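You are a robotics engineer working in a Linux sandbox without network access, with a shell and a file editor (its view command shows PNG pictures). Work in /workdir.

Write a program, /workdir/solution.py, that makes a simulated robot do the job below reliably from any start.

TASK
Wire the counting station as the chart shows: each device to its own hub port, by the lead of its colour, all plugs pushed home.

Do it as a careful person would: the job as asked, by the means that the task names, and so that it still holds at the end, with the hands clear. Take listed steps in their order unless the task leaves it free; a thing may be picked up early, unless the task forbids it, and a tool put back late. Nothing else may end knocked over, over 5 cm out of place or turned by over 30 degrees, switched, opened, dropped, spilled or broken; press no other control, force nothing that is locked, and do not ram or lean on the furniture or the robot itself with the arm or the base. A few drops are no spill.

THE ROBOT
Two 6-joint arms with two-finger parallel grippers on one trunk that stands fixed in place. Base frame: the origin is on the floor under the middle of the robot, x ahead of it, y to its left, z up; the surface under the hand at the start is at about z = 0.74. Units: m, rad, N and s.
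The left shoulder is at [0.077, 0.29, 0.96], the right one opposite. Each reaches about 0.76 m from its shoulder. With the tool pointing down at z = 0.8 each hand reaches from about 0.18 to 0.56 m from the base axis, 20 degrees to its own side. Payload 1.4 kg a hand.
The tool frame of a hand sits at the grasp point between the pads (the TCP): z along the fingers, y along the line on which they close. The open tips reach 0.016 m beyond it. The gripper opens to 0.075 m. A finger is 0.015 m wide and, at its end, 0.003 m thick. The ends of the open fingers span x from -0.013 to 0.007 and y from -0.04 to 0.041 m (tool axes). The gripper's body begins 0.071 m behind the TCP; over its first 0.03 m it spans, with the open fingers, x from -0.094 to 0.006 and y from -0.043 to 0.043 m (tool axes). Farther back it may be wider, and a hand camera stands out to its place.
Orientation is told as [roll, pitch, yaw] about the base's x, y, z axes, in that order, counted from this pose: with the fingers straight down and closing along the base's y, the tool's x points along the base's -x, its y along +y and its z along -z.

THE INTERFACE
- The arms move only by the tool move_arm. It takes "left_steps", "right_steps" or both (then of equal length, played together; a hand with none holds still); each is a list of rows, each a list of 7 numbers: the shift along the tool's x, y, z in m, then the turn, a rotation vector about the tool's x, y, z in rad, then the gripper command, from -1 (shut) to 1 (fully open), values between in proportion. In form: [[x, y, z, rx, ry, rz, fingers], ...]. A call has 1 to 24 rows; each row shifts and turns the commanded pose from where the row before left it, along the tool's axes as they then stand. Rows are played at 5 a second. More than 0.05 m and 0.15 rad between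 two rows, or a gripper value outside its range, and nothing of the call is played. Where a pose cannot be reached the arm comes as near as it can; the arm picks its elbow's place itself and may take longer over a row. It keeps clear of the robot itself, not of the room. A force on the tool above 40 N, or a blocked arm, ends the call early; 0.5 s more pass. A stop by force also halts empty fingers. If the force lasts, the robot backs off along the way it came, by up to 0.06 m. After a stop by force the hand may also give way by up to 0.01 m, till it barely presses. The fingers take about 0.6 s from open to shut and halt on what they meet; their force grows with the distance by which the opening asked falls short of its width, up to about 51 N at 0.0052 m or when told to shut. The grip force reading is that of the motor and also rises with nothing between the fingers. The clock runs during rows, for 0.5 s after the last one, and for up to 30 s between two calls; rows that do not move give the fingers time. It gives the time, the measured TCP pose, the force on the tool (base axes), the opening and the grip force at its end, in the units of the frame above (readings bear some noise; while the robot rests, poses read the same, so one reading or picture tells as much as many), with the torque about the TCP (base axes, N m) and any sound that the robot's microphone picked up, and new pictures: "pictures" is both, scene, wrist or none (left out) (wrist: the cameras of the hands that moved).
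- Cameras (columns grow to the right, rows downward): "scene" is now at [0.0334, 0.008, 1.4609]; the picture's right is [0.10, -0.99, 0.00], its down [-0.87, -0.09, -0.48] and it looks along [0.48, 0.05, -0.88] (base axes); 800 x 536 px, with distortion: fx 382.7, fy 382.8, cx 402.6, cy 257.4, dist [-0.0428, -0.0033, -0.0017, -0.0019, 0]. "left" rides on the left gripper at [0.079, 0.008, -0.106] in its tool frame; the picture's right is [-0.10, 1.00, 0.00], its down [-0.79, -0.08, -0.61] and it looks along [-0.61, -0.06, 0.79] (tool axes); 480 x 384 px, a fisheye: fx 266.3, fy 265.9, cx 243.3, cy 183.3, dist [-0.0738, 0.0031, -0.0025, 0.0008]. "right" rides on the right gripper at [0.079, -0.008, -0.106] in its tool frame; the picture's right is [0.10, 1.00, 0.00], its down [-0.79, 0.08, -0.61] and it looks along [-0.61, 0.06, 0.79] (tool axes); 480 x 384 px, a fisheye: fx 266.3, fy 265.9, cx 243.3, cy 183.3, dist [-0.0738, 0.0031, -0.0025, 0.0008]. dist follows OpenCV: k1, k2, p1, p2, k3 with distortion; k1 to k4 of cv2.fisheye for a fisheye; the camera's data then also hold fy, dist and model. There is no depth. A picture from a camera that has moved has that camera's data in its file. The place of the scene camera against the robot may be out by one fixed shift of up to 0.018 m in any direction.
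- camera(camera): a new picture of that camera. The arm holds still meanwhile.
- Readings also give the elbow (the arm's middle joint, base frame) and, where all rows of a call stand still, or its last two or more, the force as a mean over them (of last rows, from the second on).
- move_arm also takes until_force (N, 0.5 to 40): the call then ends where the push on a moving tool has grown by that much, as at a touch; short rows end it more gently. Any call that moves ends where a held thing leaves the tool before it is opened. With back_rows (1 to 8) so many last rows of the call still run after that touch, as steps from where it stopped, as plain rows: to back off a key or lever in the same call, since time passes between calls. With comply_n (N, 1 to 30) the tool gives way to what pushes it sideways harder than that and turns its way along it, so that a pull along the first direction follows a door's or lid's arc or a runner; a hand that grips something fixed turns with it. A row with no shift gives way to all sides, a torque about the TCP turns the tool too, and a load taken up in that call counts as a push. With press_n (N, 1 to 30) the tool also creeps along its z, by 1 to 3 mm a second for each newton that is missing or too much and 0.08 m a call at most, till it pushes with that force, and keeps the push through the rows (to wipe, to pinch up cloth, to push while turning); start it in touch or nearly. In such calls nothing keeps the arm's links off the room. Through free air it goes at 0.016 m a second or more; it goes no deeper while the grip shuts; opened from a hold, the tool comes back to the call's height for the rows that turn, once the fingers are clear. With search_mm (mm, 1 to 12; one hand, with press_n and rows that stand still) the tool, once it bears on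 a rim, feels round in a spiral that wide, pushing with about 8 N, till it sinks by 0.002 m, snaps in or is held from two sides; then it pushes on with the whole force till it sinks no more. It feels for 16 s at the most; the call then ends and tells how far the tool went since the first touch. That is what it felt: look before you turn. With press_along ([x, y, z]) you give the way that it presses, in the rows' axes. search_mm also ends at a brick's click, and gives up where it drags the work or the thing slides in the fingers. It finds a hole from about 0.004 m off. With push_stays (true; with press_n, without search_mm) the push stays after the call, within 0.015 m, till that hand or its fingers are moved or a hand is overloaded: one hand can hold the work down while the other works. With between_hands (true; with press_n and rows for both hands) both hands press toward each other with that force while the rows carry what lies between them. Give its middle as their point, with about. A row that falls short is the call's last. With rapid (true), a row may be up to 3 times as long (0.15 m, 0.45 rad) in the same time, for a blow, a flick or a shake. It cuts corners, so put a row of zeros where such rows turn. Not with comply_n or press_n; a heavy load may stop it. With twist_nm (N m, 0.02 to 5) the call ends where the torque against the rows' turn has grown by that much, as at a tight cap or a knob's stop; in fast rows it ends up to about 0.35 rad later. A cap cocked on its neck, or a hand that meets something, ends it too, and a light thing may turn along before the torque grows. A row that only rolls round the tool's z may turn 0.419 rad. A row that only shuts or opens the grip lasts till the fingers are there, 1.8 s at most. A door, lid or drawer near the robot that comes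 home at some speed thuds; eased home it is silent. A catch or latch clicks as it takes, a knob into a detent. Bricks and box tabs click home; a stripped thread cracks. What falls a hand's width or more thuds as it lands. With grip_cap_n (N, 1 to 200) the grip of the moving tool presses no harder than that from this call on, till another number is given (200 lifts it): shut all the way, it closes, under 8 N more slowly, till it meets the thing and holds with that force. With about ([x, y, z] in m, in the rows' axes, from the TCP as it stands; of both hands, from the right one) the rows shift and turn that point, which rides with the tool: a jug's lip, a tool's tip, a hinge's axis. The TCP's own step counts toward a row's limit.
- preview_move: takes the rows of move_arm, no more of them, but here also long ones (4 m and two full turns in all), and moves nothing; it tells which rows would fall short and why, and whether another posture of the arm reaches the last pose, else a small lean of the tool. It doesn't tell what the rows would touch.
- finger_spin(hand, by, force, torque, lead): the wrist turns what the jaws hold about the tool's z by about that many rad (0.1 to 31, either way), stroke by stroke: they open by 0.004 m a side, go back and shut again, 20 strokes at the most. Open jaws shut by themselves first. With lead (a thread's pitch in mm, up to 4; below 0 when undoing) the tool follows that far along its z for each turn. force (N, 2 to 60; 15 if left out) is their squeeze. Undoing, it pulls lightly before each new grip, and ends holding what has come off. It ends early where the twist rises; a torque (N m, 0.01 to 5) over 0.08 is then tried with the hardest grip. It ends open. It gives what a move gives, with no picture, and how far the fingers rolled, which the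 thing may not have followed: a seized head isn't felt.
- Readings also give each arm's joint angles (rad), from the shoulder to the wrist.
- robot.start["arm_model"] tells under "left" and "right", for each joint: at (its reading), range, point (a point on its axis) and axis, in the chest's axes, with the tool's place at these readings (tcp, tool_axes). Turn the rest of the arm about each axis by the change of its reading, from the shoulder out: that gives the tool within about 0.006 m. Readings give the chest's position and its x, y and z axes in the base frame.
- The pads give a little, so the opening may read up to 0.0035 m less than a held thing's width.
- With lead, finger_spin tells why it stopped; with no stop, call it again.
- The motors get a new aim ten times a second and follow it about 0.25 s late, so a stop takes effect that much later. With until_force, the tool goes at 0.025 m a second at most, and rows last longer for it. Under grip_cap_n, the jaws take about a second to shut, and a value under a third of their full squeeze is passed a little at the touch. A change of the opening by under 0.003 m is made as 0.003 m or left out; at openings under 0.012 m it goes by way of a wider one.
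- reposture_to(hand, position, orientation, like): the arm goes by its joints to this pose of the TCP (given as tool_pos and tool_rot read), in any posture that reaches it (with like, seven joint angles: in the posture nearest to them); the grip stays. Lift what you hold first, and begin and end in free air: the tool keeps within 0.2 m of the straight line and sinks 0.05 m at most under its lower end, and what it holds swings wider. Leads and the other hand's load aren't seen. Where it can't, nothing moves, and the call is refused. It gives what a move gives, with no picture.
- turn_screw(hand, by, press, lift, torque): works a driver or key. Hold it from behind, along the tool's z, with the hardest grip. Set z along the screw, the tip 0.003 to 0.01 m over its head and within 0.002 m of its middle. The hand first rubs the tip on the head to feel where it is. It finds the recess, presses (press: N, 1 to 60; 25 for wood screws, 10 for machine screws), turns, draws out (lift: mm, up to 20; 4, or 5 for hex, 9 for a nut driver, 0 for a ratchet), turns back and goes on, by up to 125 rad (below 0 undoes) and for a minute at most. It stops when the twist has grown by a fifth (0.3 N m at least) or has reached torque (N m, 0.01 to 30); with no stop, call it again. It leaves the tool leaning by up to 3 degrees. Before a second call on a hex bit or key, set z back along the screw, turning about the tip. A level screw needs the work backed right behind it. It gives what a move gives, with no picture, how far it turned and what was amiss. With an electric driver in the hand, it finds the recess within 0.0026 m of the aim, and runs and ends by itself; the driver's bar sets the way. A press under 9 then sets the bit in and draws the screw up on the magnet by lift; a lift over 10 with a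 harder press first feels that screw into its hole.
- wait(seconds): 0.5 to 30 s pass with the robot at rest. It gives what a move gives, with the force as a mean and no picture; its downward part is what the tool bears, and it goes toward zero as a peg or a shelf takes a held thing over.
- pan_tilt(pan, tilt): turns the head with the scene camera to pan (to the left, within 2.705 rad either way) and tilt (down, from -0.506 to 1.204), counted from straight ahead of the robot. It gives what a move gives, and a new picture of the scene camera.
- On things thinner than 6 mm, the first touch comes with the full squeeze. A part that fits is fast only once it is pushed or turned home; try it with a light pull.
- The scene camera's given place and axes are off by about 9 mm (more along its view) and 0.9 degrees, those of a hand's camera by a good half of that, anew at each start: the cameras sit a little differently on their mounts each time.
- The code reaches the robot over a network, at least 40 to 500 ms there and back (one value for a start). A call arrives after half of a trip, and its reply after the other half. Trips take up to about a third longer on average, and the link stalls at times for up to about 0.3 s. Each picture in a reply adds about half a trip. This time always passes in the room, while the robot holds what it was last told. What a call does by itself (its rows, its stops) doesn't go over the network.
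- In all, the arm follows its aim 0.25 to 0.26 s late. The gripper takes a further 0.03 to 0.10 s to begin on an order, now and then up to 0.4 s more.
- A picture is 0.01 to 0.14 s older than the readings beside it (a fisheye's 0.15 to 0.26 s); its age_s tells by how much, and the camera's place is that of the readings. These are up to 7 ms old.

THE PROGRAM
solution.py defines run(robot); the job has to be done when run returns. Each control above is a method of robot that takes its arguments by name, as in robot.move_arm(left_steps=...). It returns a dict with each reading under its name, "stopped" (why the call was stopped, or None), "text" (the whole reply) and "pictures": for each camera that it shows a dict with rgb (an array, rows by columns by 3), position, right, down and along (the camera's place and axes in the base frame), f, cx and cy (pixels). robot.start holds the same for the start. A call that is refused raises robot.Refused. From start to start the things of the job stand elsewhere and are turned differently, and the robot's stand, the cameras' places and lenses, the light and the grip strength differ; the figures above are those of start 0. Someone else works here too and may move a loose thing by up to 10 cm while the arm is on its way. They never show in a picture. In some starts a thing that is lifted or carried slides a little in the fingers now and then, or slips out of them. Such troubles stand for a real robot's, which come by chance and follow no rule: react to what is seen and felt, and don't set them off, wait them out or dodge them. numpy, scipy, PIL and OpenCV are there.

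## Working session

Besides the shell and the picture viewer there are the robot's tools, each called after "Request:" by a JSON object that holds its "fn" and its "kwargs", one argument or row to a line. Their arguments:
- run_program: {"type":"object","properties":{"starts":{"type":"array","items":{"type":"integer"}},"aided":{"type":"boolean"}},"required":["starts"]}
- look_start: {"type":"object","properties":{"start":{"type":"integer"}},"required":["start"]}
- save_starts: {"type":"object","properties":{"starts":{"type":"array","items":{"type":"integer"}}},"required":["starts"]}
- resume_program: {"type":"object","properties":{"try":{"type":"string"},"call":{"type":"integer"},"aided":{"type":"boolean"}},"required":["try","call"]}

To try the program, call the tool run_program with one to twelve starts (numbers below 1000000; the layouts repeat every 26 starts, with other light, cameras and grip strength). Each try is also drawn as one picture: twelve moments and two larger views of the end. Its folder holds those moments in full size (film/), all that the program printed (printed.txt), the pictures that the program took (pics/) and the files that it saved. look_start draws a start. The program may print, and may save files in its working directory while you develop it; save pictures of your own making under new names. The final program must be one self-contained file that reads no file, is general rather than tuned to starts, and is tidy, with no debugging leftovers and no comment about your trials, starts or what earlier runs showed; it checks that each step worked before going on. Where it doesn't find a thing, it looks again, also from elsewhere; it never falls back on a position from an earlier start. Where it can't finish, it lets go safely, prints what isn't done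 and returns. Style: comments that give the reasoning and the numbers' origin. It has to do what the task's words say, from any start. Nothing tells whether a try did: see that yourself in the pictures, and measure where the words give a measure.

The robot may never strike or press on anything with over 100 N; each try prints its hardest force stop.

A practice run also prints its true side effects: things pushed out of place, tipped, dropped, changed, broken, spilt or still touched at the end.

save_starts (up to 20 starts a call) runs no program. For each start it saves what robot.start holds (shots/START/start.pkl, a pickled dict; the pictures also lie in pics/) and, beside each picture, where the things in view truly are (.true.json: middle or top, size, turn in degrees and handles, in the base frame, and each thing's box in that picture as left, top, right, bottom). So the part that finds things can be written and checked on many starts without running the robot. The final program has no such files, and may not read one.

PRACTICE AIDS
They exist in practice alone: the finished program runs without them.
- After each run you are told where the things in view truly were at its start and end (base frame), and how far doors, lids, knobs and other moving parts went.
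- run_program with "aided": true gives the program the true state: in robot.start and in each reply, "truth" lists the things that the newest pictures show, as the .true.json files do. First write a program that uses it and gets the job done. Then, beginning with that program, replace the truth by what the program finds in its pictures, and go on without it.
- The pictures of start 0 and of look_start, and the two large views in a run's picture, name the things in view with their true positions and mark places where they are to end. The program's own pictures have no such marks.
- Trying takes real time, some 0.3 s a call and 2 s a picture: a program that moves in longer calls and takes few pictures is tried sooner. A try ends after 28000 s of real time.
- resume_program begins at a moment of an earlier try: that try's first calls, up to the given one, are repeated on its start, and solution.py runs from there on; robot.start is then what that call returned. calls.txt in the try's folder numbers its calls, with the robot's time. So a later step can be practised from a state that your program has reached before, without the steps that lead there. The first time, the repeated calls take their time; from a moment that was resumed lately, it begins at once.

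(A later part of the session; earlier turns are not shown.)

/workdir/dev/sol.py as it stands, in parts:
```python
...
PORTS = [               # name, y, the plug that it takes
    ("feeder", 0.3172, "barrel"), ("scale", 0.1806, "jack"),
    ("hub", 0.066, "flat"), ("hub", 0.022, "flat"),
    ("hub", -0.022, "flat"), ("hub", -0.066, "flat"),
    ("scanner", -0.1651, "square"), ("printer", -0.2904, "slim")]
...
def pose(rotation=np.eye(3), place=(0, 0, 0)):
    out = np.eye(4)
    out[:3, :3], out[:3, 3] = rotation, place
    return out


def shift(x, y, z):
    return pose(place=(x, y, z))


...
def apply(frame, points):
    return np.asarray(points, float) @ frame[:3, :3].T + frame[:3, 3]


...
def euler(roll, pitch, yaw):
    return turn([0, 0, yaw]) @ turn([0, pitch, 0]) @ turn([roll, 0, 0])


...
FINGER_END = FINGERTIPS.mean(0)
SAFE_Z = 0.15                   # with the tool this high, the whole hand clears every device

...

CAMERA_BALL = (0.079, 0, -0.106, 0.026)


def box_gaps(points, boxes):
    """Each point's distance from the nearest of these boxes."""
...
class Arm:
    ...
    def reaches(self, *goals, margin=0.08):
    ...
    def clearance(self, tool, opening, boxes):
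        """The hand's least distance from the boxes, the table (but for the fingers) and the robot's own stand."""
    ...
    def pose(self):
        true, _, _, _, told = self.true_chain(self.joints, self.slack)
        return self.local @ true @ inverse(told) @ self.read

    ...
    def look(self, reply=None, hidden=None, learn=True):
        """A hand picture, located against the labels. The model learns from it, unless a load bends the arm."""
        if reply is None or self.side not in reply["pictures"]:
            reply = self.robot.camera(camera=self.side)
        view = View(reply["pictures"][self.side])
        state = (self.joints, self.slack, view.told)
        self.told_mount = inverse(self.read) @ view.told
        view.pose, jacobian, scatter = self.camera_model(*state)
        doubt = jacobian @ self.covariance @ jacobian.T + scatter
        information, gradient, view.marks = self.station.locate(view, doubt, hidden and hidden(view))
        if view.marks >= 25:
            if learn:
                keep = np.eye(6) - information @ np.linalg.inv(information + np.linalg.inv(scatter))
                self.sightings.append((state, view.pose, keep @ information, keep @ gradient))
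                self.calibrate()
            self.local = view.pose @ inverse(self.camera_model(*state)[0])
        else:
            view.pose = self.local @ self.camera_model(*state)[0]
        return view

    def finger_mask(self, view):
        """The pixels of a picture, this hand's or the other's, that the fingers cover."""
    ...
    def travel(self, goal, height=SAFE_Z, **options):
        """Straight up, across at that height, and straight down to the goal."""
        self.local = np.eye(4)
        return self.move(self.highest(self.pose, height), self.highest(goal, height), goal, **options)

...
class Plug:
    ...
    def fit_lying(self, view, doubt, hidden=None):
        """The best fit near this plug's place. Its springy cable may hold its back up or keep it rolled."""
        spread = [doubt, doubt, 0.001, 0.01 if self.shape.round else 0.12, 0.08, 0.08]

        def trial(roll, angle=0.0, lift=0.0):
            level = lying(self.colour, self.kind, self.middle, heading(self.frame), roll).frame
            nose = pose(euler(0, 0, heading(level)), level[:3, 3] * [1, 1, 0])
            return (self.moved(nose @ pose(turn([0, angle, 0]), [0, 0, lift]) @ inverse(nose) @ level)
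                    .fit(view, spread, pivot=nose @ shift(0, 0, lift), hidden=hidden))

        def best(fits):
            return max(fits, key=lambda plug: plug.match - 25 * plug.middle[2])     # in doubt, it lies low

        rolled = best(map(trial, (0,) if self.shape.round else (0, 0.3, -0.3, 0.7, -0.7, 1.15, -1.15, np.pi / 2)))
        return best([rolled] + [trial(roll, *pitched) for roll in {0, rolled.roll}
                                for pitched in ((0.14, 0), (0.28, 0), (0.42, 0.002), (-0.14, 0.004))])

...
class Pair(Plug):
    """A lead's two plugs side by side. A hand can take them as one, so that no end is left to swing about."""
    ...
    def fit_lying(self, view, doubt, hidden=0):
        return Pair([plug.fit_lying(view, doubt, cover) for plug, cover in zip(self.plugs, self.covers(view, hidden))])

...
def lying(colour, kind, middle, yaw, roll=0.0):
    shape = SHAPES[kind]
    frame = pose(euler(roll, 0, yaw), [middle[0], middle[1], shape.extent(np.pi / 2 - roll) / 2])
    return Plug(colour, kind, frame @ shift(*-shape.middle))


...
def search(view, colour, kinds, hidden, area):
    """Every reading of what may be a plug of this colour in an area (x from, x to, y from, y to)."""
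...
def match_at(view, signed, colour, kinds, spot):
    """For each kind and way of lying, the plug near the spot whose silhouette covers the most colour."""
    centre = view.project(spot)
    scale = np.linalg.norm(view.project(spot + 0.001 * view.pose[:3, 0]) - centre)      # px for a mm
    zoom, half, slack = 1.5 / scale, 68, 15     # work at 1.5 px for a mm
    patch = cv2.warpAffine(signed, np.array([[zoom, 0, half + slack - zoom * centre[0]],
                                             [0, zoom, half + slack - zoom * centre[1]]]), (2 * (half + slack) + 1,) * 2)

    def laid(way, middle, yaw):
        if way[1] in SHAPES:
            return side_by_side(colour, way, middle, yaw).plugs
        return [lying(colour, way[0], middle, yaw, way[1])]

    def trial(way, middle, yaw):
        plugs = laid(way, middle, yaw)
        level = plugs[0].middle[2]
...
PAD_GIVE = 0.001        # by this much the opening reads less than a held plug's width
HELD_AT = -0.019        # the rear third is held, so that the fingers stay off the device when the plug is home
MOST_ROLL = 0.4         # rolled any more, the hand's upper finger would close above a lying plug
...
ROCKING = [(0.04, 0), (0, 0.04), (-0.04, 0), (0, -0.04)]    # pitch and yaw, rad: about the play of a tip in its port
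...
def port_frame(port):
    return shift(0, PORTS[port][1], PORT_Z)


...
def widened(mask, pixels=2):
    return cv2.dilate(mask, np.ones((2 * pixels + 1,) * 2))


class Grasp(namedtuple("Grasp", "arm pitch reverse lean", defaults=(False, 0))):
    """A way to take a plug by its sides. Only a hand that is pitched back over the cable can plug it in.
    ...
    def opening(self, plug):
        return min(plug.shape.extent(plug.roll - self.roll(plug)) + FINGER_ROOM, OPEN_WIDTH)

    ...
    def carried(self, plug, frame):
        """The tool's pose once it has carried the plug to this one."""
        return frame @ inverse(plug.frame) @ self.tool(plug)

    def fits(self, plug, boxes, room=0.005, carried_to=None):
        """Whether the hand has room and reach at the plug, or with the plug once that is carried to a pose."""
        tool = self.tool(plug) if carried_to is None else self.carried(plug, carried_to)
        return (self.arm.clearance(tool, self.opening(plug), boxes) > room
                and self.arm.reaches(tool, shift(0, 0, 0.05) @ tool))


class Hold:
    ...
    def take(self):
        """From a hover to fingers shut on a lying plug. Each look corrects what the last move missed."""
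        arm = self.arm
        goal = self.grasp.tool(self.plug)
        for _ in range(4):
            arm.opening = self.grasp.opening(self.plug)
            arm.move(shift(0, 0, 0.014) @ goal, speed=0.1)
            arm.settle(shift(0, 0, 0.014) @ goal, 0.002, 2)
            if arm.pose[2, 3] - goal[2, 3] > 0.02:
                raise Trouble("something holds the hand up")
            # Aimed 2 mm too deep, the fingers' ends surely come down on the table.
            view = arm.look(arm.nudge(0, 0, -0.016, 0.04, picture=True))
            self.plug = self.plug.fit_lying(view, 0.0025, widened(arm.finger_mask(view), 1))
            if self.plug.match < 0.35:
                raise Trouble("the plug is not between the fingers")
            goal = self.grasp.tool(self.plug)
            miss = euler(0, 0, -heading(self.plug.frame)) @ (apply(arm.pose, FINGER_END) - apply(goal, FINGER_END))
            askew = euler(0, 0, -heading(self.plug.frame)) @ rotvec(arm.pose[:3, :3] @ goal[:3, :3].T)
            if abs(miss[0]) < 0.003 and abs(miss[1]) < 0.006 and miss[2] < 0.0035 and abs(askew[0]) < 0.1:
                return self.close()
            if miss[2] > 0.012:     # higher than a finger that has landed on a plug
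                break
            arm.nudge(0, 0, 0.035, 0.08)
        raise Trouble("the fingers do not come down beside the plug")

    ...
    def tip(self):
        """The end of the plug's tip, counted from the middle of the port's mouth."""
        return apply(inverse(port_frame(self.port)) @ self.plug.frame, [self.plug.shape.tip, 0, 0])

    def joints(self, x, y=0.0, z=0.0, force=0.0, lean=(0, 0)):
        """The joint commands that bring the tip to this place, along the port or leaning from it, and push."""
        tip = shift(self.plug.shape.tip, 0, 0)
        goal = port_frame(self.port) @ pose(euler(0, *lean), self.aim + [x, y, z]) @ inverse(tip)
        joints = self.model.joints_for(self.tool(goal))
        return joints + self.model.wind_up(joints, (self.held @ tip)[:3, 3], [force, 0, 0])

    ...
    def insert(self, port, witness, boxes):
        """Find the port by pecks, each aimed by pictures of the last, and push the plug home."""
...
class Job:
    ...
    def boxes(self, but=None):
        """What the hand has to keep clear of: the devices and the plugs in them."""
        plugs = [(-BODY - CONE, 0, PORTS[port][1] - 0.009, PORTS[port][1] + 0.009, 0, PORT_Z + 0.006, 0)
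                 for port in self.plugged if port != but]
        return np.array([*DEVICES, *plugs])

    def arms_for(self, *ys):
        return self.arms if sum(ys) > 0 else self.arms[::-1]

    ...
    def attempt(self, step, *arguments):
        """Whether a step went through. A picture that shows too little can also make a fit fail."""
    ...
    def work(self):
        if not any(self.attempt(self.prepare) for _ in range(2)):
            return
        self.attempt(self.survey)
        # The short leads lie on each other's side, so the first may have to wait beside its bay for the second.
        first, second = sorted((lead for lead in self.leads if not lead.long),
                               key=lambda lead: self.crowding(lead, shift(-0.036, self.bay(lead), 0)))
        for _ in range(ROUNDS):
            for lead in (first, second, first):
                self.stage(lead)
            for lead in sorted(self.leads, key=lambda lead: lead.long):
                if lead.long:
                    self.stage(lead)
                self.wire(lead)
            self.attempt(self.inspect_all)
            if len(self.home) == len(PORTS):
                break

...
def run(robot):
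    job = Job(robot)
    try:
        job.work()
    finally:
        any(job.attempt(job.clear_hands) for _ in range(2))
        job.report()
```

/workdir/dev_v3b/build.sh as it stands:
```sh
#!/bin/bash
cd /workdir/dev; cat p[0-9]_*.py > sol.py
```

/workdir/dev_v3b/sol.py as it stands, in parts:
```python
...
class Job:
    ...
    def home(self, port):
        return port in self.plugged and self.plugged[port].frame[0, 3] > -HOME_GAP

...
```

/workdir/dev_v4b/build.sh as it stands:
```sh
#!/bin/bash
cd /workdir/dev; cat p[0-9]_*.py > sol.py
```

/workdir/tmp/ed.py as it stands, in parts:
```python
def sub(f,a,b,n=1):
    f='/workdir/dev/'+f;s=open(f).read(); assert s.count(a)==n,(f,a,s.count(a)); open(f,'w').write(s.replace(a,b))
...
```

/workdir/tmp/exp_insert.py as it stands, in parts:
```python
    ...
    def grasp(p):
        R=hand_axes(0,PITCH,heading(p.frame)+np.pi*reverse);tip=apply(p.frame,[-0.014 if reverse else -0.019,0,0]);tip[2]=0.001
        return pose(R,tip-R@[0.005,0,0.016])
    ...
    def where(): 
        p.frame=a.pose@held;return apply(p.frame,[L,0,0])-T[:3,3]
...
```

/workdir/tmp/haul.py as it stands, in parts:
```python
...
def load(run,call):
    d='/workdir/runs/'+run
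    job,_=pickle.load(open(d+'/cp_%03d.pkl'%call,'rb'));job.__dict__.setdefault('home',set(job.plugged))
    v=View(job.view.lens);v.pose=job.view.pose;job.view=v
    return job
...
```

View /workdir/tmp/b.png

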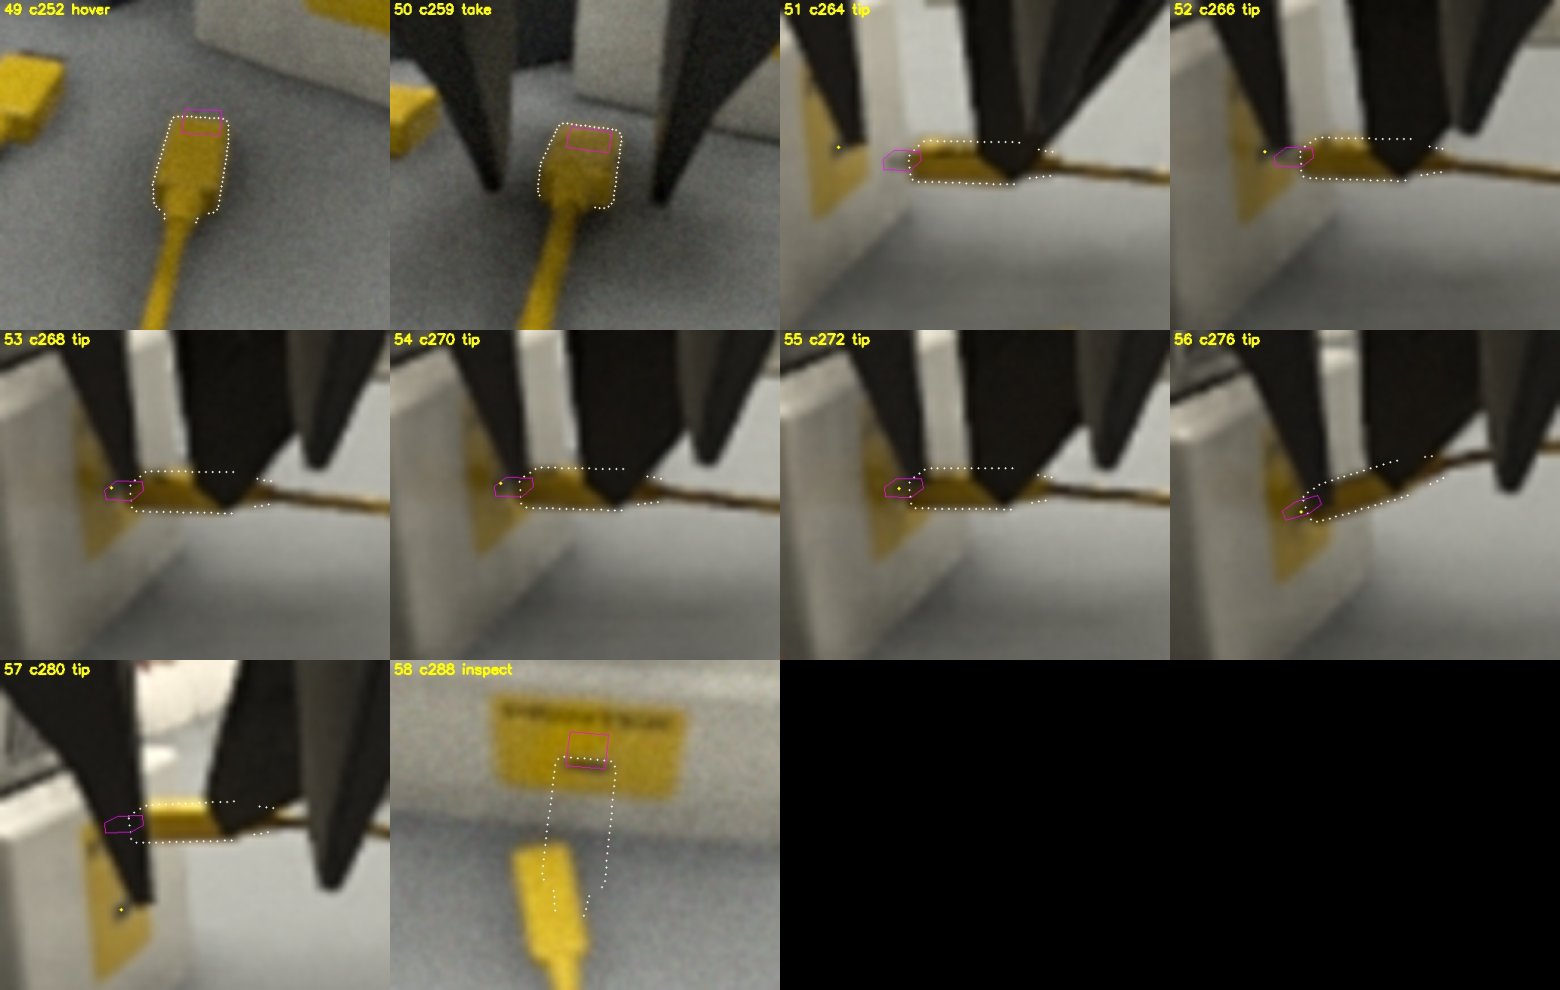

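```bash
cd /workdir; cat > tmp/t20.py <<'E'
import re,glob,sys,numpy as np
rows=[]
for f in sorted(sum([glob.glob('runs/%s_*/log.txt'%r) for r in sys.argv[1:]],[])):
    cur=None;hov={};head={}
    for l in open(f):
        if 'sees radi' in l:
            for m in re.finditer(r'(\w+) (\w+)(\^\S*?)?\(\s*(-?\d+),\s*(-?\d+),\s*(-?\d+)\)',l): head[m[1],m[2]]=np.array([m[4],m[5],m[6]],float)
        m=re.search(r'hover (\w+) (\w+)(\^\S*?)?\(\s*(-?\d+),\s*(-?\d+),\s*(-?\d+)\)',l)
        if m: hov[m[1],m[2]]=np.array([m[4],m[5],m[6]],float)
        m=re.search(r'took (\w+) pitch \((.*?),.*?\) (\w+) (\w+)(\^\S*?)?\(\s*(-?\d+),\s*(-?\d+),\s*(-?\d+)\).*end in plug \[(.*?)\]',l)
        if m:
            cur=None
            if m[4]!='pair':
                t=np.array([m[6],m[7],m[8]],float);h=hov[m[3],m[4]];a=np.radians(t[2]);u=np.array([np.cos(a),np.sin(a)])
                hd=head.get((m[3],m[4]),h)
                cur=dict(f=f,side=m[1],pitch=float(m[2]),kind=m[3]+' '+m[4],d=(t-h)[:2]@u,dh=(t-hd)[:2]@u,e=np.array(m[9].split(),float)[::2],t=[]);rows.append(cur)
        m=re.search(r'tip (\w+) \[(.*?)\] rpy \[(.*?)\] m(\S+) end \[(.*?)\] p(\S+) ',l)
        if m and cur: cur['t'].append(np.array(m[5].split(),float))
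rows=[r for r in rows if len(r['t'])>1]
np.set_printoptions(precision=2,suppress=True)
for k in sorted({r['kind'] for r in rows})+[None]:
    R=[r for r in rows if k in (None,r['kind'])]
    d=np.array([r['d'] for r in R]);dh=np.array([r['dh'] for r in R]);o=np.array([r['t'][1]-r['e'] for r in R]);fin=np.array([r['t'][1] for r in R]);e=np.array([r['e'] for r in R])
    print('%-14s n%3d take-hover %5.2f±%.2f take-head %5.2f±%.2f | off x %5.2f±%.2f z %5.2f±%.2f | corr %.2f slope %.2f  resid %5.2f±%.2f corr_head %.2f| believed %s±%s final %s±%s'%(k,len(R),d.mean(),d.std(),dh.mean(),dh.std(),o[:,0].mean(),o[:,0].std(),o[:,1].mean(),o[:,1].std(),np.corrcoef(d,o[:,0])[0,1],np.polyfit(d,o[:,0],1)[0],(o[:,0]-d).mean(),(o[:,0]-d).std(),np.corrcoef(dh,o[:,0])[0,1],e.mean(0),e.std(0),fin.mean(0),fin.std(0)))
E
python3 tmp/t20.py 040 041 043
```

```text
blue flat      n 20 take-hover -0.10±0.94 take-head -1.09±1.35 | off x -2.20±1.34 z  0.02±0.76 | corr 0.70 slope 0.99  resid -2.10±0.95 corr_head 0.82| believed [-18.75  -3.95]±[1.26 0.8 ] final [-20.95  -3.93]±[1.16 0.5 ]
blue jack      n 20 take-hover  0.74±1.12 take-head -0.29±1.57 | off x -2.10±1.55 z  0.61±0.97 | corr 0.78 slope 1.08  resid -2.84±0.97 corr_head 0.85| believed [-18.65  -4.15]±[1.49 1.27] final [-20.75  -3.53]±[1.57 0.7 ]
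green barrel   n 20 take-hover  0.27±0.97 take-head  0.02±1.91 | off x -2.08±1.33 z  1.02±1.01 | corr 0.66 slope 0.91  resid -2.35±1.00 corr_head 0.69| believed [-18.38  -4.64]±[1.52 1.13] final [-20.46  -3.61]±[0.89 0.29]
green flat     n 20 take-hover  0.38±1.01 take-head -1.54±1.09 | off x  0.10±1.17 z -0.16±0.64 | corr 0.44 slope 0.51  resid -0.27±1.17 corr_head 0.56| believed [-18.82  -3.74]±[0.82 0.63] final [-18.72  -3.89]±[1.08 0.44]
red flat       n 20 take-hover -0.32±0.64 take-head -1.34±0.86 | off x -1.29±0.97 z  0.32±0.40 | corr 0.12 slope 0.18  resid -0.97±1.10 corr_head 0.47| believed [-18.5   -4.19]±[1.1  0.52] final [-19.79  -3.87]±[0.93 0.46]
red square     n 20 take-hover -0.51±1.07 take-head -1.76±1.54 | off x -1.90±1.66 z  0.06±0.76 | corr 0.81 slope 1.26  resid -1.39±1.02 corr_head 0.91| believed [-18.52  -5.42]±[1.2 0.9] final [-20.42  -5.36]±[1.49 0.63]
yellow flat    n 20 take-hover -1.07±1.06 take-head -2.95±0.95 | off x -3.08±1.34 z  0.16±0.49 | corr 0.72 slope 0.91  resid -2.01±0.93 corr_head 0.75| believed [-17.66  -4.41]±[0.91 0.47] final [-20.74  -4.24]±[1.24 0.4 ]
yellow slim    n 23 take-hover -1.47±1.06 take-head  4.64±40.44 | off x -3.20±1.84 z  1.24±0.78 | corr 0.53 slope 0.91  resid -1.73±1.56 corr_head 0.19| believed [-17.73  -4.27]±[1.05 0.73] final [-20.93  -3.03]±[2.09 0.35]
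None           n163 take-hover -0.28±1.22 take-head -0.44±15.40 | off x -1.99±1.73 z  0.43±0.89 | corr 0.63 slope 0.90  resid -1.71±1.35 corr_head 0.09| believed [-18.37  -4.34]±[1.26 0.97] final [-20.35  -3.92]±[1.55 0.8 ]
```

```bash
cd /workdir; cat > tmp/t21.py <<'E'
import sys,pickle,glob
sys.path.insert(0,'/workdir/dev')
import sol
from sol import *
job,_=pickle.load(open('runs/043_start55/cp_250.pkl','rb'))
for H in (-0.019,-0.0175,-0.016):
    sol.HELD_AT=H
    print(H)
    job.plugged={p:None for p in range(8)}
    for port,(n,y,k) in enumerate(PORTS):
        plug=lying('red',k,np.array([-0.07,y]),0)
        arm=job.arms_for(y)[0]
        print('  ',n,k,[round(1000*arm.clearance(Grasp(arm,p).carried(plug,port_frame(port)),Grasp(arm,p).opening(plug),job.boxes(port)),1) for p in (-0.5,-0.6,-0.7,-0.75,-0.78)])
E
python3 tmp/t21.py; grep -h "took.*barrel" runs/04[013]_*/log.txt | cut -c1-130 | awk '{print $4,$6}' | sort | uniq -c; grep -h "took" runs/04[013]_*/log.txt | grep -v pair | awk '{print $4,$6,$7,$8,$10}' | sed 's/[(^].*$//;' | sort | uniq -c | head
```

```text
-0.019
   feeder barrel [np.float64(0.0), np.float64(0.0), np.float64(5.7), np.float64(9.5), np.float64(10.1)]
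   scale jack [np.float64(0.9), np.float64(5.2), np.float64(9.5), np.float64(11.8), np.float64(12.6)]
   hub flat [np.float64(4.0), np.float64(7.4), np.float64(11.0), np.float64(12.4), np.float64(12.6)]
   hub flat [np.float64(4.0), np.float64(7.4), np.float64(11.0), np.float64(12.4), np.float64(12.6)]
   hub flat [np.float64(4.0), np.float64(7.4), np.float64(11.0), np.float64(12.4), np.float64(12.6)]
   hub flat [np.float64(4.0), np.float64(7.4), np.float64(11.0), np.float64(12.4), np.float64(12.6)]
   scanner square [np.float64(2.9), np.float64(7.4), np.float64(10.9), np.float64(12.4), np.float64(12.6)]
   printer slim [np.float64(4.0), np.float64(7.4), np.float64(11.0), np.float64(12.4), np.float64(12.6)]
-0.0175
   feeder barrel [np.float64(0.0), np.float64(0.0), np.float64(4.4), np.float64(8.1), np.float64(8.6)]
   scale jack [np.float64(0.0), np.float64(3.7), np.float64(8.0), np.float64(10.3), np.float64(11.1)]
   hub flat [np.float64(2.5), np.float64(5.9), np.float64(9.5), np.float64(10.9), np.float64(11.1)]
   hub flat [np.float64(2.5), np.float64(5.9), np.float64(9.5), np.float64(10.9), np.float64(11.1)]
   hub flat [np.float64(2.5), np.float64(5.9), np.float64(9.5), np.float64(10.9), np.float64(11.1)]
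   hub flat [np.float64(2.5), np.float64(5.9), np.float64(9.5), np.float64(10.9), np.float64(11.1)]
   scanner square [np.float64(2.1), np.float64(5.9), np.float64(9.4), np.float64(10.9), np.float64(11.1)]
   printer slim [np.float64(2.5), np.float64(5.9), np.float64(9.5), np.float64(10.9), np.float64(11.1)]
-0.016
   feeder barrel [np.float64(0.0), np.float64(0.0), np.float64(3.0), np.float64(6.8), np.float64(7.1)]
   scale jack [np.float64(0.0), np.float64(2.2), np.float64(6.5), np.float64(8.8), np.float64(9.6)]
   hub flat [np.float64(1.0), np.float64(4.4), np.float64(8.0), np.float64(9.4), np.float64(9.6)]
   hub flat [np.float64(1.0), np.float64(4.4), np.float64(8.0), np.float64(9.4), np.float64(9.6)]
   hub flat [np.float64(1.0), np.float64(4.4), np.float64(8.0), np.float64(9.4), np.float64(9.6)]
   hub flat [np.float64(1.0), np.float64(4.4), np.float64(8.0), np.float64(9.4), np.float64(9.6)]
   scanner square [np.float64(1.0), np.float64(4.4), np.float64(7.9), np.float64(9.4), np.float64(9.6)]
   printer slim [np.float64(1.0), np.float64(4.4), np.float64(8.0), np.float64(9.4), np.float64(9.6)]
     20 left (-0.7,
     80 left 
     83 right 
```

```bash
cd /workdir; cat tmp/ed.py; awk 'length>120 {print FILENAME": "FNR": "length}' dev/p?_*.py | wc -l; awk 'length>120 {print FILENAME": "FNR": "$0}' dev/p?_*.py; python3 -m pyflakes dev/sol.py 2>&1 | head; head -3 dev/p1_base.py
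```

```text
def sub(f,a,b,n=1):
    f='/workdir/dev/'+f;s=open(f).read(); assert s.count(a)==n,(f,a,s.count(a)); open(f,'w').write(s.replace(a,b))
def between(f,a,b,new):
    f='/workdir/dev/'+f;s=open(f).read(); i=s.index(a); j=s.index(b,i+1) if b else len(s); open(f,'w').write(s[:i]+new+s[j:])
A,P,H,J,B='p2_arm.py','p3_plug.py','p4_hold.py','p5_job.py','p1_base.py'
17
dev/p2_arm.py: 20: FRICTION_SPAN = np.array([0.012, 0.022, 0.022, 0.016, 0.008, 0.008])   # a joint may stay put while its command turns this far
dev/p2_arm.py: 22: FINGERTIPS = np.array([[0.005, 0.039, 0.016], [0.005, -0.039, 0.016]])  # the open fingers' ends, as the camera sees them
dev/p2_arm.py: 37:     body = [((-0.094, y, -0.071), (0.008, y, -0.071)) for y in (0, 0.048)] + [((-0.094, 0.048, -0.1), (0.008, 0.05, -0.1))]
dev/p2_arm.py: 299:         """Lower the hand until a finger's end, or the camera, is on the table. Friction may swallow the first centimetre."""
dev/p3_plug.py: 205:     return Pair([lying(colour, kind, middle + euler(0, 0, yaw)[:, 1] * offset, yaw) for kind, offset in zip(kinds, offsets)])
dev/p3_plug.py: 254:                                              [0, zoom, half + slack - zoom * centre[1]]]), (2 * (half + slack) + 1,) * 2)
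dev/p4_hold.py: 136:         self.held = pose(np.c_[along, across, np.cross(along, across)], apply(held, middle) * [1, 0, 1]) @ shift(*-middle)
dev/p4_hold.py: 259:         """Push ever harder until the plug snaps in, which is what tells that it is home. False on the rim, or if it binds."""
dev/p4_hold.py: 265:             way = [self.joints(depth + 0.002, force=force, lean=lean) for lean in [(0, 0), *ROCKING * (force > 20), (0, 0)]]
dev/p5_job.py: 80:             _, parts, sizes, _ = cv2.connectedComponentsWithStats((view.tints[lead.colour] * free > 0.7).astype(np.uint8))
dev/p5_job.py: 86:         """A picture from a hand that points down. It is finer than the head's and also shows what is beside the devices."""
dev/p5_job.py: 90:         view = arm.look(arm.travel(next((goal for goal in poses if arm.reaches(goal, margin=0.04)), poses[-1]), picture=True))
dev/p5_job.py: 94:         """The plug that this picture shows in the port, or None. One that has slipped from the hand may hang by its tip."""
dev/p5_job.py: 182:         """The ways to take a plug or a pair, class by class: upright with room to spare first, those that failed last."""
dev/p5_job.py: 201:         return next((grasp for room in (0.005, 0.001) for grasp in grasps if grasp.fits(plug, self.boxes(port), room)), None)
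dev/p5_job.py: 255:         """A picture from 5 cm over a grasp; a little aside where a device is close, since only this picture makes the aim exact."""
dev/p5_job.py: 308:         """Bring this hand to where its camera sees the port from the side, over the cables and clear of the other hand."""
python3.13: No module named pyflakes
from collections import namedtuple
from copy import copy
from itertools import permutations, product
```

```bash
cd /workdir; cp -r dev dev_bak_1100; cat > tmp/e50.py <<'E'
import sys; sys.path.insert(0,'/workdir/tmp')
from ed import *
sub(B,'from collections import namedtuple\n','''"""Wires the counting station: four leads, each from a device to its own hub port.

The chart gives every device a colour, which its lead and the labels round its two ports repeat. The labels
therefore tell which plug goes where. They also serve as marks: against them each hand camera measures where
its soft arm truly is.

Each lead is first carried by both plugs to a free place before its ports. Then one hand takes a plug, the other
watches from the side, and short pecks find the port. A plug counts as home once it has snapped in and is seen
flush with the hand off. Every step starts from a new picture, so a lead that was moved or has slipped is simply
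found and taken again.
"""
from collections import namedtuple
''')
sub(A,'''FRICTION_SPAN = np.array([0.012, 0.022, 0.022, 0.016, 0.008, 0.008])   # a joint may stay put while its command turns this far
''','''FRICTION_SPAN = np.array([0.012, 0.022, 0.022, 0.016, 0.008, 0.008])    # a joint may ignore a turn this small, rad
''')
sub(A,"# the open fingers' ends, as the camera sees them","# the open fingers' ends, seen by the camera")
sub(A,'''    body = [((-0.094, y, -0.071), (0.008, y, -0.071)) for y in (0, 0.048)] + [((-0.094, 0.048, -0.1), (0.008, 0.05, -0.1))]
''','''    body = [((-0.094, 0, -0.071), (0.008, 0, -0.071)), ((-0.094, 0.048, -0.071), (0.008, 0.048, -0.071)),
            ((-0.094, 0.048, -0.1), (0.008, 0.05, -0.1))]
''')
sub(A,'''"""Lower the hand until a finger's end, or the camera, is on the table. Friction may swallow the first centimetre."""''',
 '''"""Lower the hand until a finger's end, or the camera, is on the table. Friction may swallow a centimetre."""''')
sub(A,'''

CAMERA_BALL = (0.079, 0, -0.106, 0.026)
''','')
sub(A,'''SAFE_Z = 0.15 ''','''CAMERA_BALL = (0.079, 0, -0.106, 0.026)     # a sphere round the hand camera: x, y, z, radius
SAFE_Z = 0.15 ''')
sub(P,'''    return Pair([lying(colour, kind, middle + euler(0, 0, yaw)[:, 1] * offset, yaw) for kind, offset in zip(kinds, offsets)])
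''','''    left = euler(0, 0, yaw)[:, 1]
    return Pair([lying(colour, kind, middle + left * offset, yaw) for kind, offset in zip(kinds, offsets)])
''')
sub(P,'''    patch = cv2.warpAffine(signed, np.array([[zoom, 0, half + slack - zoom * centre[0]],
                                             [0, zoom, half + slack - zoom * centre[1]]]), (2 * (half + slack) + 1,) * 2)
''','''    patch = cv2.warpAffine(signed, np.c_[zoom * np.eye(2), half + slack - zoom * centre], (2 * (half + slack) + 1,) * 2)
''')
sub(P,'''        """The best fit near this plug's place. Its springy cable may hold its back up or keep it rolled."""
        spread = [doubt, doubt, 0.001,''','''        """The best fit near this plug's place, whose doubt is one length, or one along the plug and one across it.

        Its springy cable may hold its back up or keep it rolled.
        """
        spread = [*np.broadcast_to(doubt, 2), 0.001,''')
sub(H,'''            self.plug = self.plug.fit_lying(view, 0.0025, widened(arm.finger_mask(view), 1))
''','''            # From this low, a plug's distance shows only by its size, which its glow falsifies; the hover told it better.
            grazing = self.grasp.pitch < -0.45 and view.marks >= LEAST_MARKS
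            doubt = (0.0003 if grazing else 0.0025, 0.0025)
            self.plug = self.plug.fit_lying(view, doubt, widened(arm.finger_mask(view), 1))
''')
sub(H,"            # From this low, a plug's distance shows only by its size, which its glow falsifies; the hover told it better.","            # From low down, only its size tells a plug's distance, and its glow falsifies that: keep the hover's.")
sub(A,"if view.marks >= 25:","if view.marks >= LEAST_MARKS:")
sub(A,'''SAFE_Z = 0.15 ''','''LEAST_MARKS = 25                # points on labels' edges that place a camera: half of one label's rim
SAFE_Z = 0.15 ''')
sub(H,"HELD_AT = -0.019        # the rear third is held, so that the fingers stay off the device when the plug is home",
      "HELD_AT = -0.0175       # the pads then lie wholly on the body, yet stay off the device when the plug is home")
sub(H,'''        self.held = pose(np.c_[along, across, np.cross(along, across)], apply(held, middle) * [1, 0, 1]) @ shift(*-middle)
''','''        axes = np.c_[along, across, np.cross(along, across)]
        self.held = pose(axes, apply(held, middle) * [1, 0, 1]) @ shift(*-middle)
''')
sub(H,'''"""Push ever harder until the plug snaps in, which is what tells that it is home. False on the rim, or if it binds."""''',
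'''"""Push ever harder until the plug snaps in, which tells that it is home. False on the rim or if it binds."""''')
sub(H,'''            way = [self.joints(depth + 0.002, force=force, lean=lean) for lean in [(0, 0), *ROCKING * (force > 20), (0, 0)]]
''','''            leans = [(0, 0), *(ROCKING if force > 20 else []), (0, 0)]
            way = [self.joints(depth + 0.002, force=force, lean=lean) for lean in leans]
''')
sub(J,'''            _, parts, sizes, _ = cv2.connectedComponentsWithStats((view.tints[lead.colour] * free > 0.7).astype(np.uint8))
''','''            tinted = (view.tints[lead.colour] * free > 0.7).astype(np.uint8)
            _, parts, sizes, _ = cv2.connectedComponentsWithStats(tinted)
''')
sub(J,'"""A picture from a hand that points down. It is finer than the head\'s and also shows what is beside the devices."""','"""A picture from a hand that points down: finer than the head\'s, and it shows what is beside the devices."""')
sub(J,'''        view = arm.look(arm.travel(next((goal for goal in poses if arm.reaches(goal, margin=0.04)), poses[-1]), picture=True))
''','''        goal = next((goal for goal in poses if arm.reaches(goal, margin=0.04)), poses[-1])
        view = arm.look(arm.travel(goal, picture=True))
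''')
sub(J,'"""The plug that this picture shows in the port, or None. One that has slipped from the hand may hang by its tip."""','"""The plug that this picture shows in the port, or None. One that has left the hand may hang by its tip."""')
sub(J,'"""The ways to take a plug or a pair, class by class: upright with room to spare first, those that failed last."""','"""The ways to take a plug or a pair, by classes: upright with room to spare first, those that failed last."""')
sub(J,'''        return next((grasp for room in (0.005, 0.001) for grasp in grasps if grasp.fits(plug, self.boxes(port), room)), None)
''','''        boxes = self.boxes(port)
        return next((grasp for room in (0.005, 0.001) for grasp in grasps if grasp.fits(plug, boxes, room)), None)
''')
sub(J,'"""A picture from 5 cm over a grasp; a little aside where a device is close, since only this picture makes the aim exact."""','"""A picture from 5 cm over a grasp; a little aside where a device is close, as the aim is not yet exact."""')
sub(J,'"""Bring this hand to where its camera sees the port from the side, over the cables and clear of the other hand."""','"""Bring this hand\'s camera to see the port from the side, over the cables and clear of the other hand."""')
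sub(J,'''        any(job.attempt(job.clear_hands) for _ in range(2))
''','''        if not job.attempt(job.clear_hands):
            job.attempt(job.clear_hands)
''')
sub(J,'''        if not any(self.attempt(self.prepare) for _ in range(2)):
''','''        if not (self.attempt(self.prepare) or self.attempt(self.prepare)):
''')
E
python3 tmp/e50.py && bash dev/build.sh && awk 'length>120 {print FNR": "$0}' dev/sol.py; python3 -c "
import sys;sys.path.insert(0,'dev');import sol,harness"; grep -n -B3 -A3 "^CAMERA_BALL\|^def box_gaps" dev/sol.py; cat tmp/stub.py; diff tmp/stub.py solution.py
```

```text
346-JOINT_SCATTER = np.array([0.001, 0.0007, 0.001, 0.002, 0.002, 0.002])   # what the model leaves, rad
347-FINGERTIPS = np.array([[0.005, 0.039, 0.016], [0.005, -0.039, 0.016]])  # the open fingers' ends, seen by the camera
348-FINGER_END = FINGERTIPS.mean(0)
349:CAMERA_BALL = (0.079, 0, -0.106, 0.026)     # a sphere round the hand camera: x, y, z, radius
350-LEAST_MARKS = 25                # points on labels' edges that place a camera: half of one label's rim
351-SAFE_Z = 0.15                   # with the tool this high, the whole hand clears every device
352-
--
369-    return np.r_[np.c_[points, np.zeros(len(points))], [CAMERA_BALL, (-0.04, 0, -0.15, 0.05)]]
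370-
371-
372:def box_gaps(points, boxes):
373-    """Each point's distance from the nearest of these boxes."""
374-    x, y, z = (np.maximum(boxes[:, 2 * axis] - points[:, axis, None], points[:, axis, None] - boxes[:, 2 * axis + 1])
375-               for axis in range(3))
import sys; sys.path.insert(0,'/workdir/dev')
import harness
def run(robot):
    harness.whole(robot)
```

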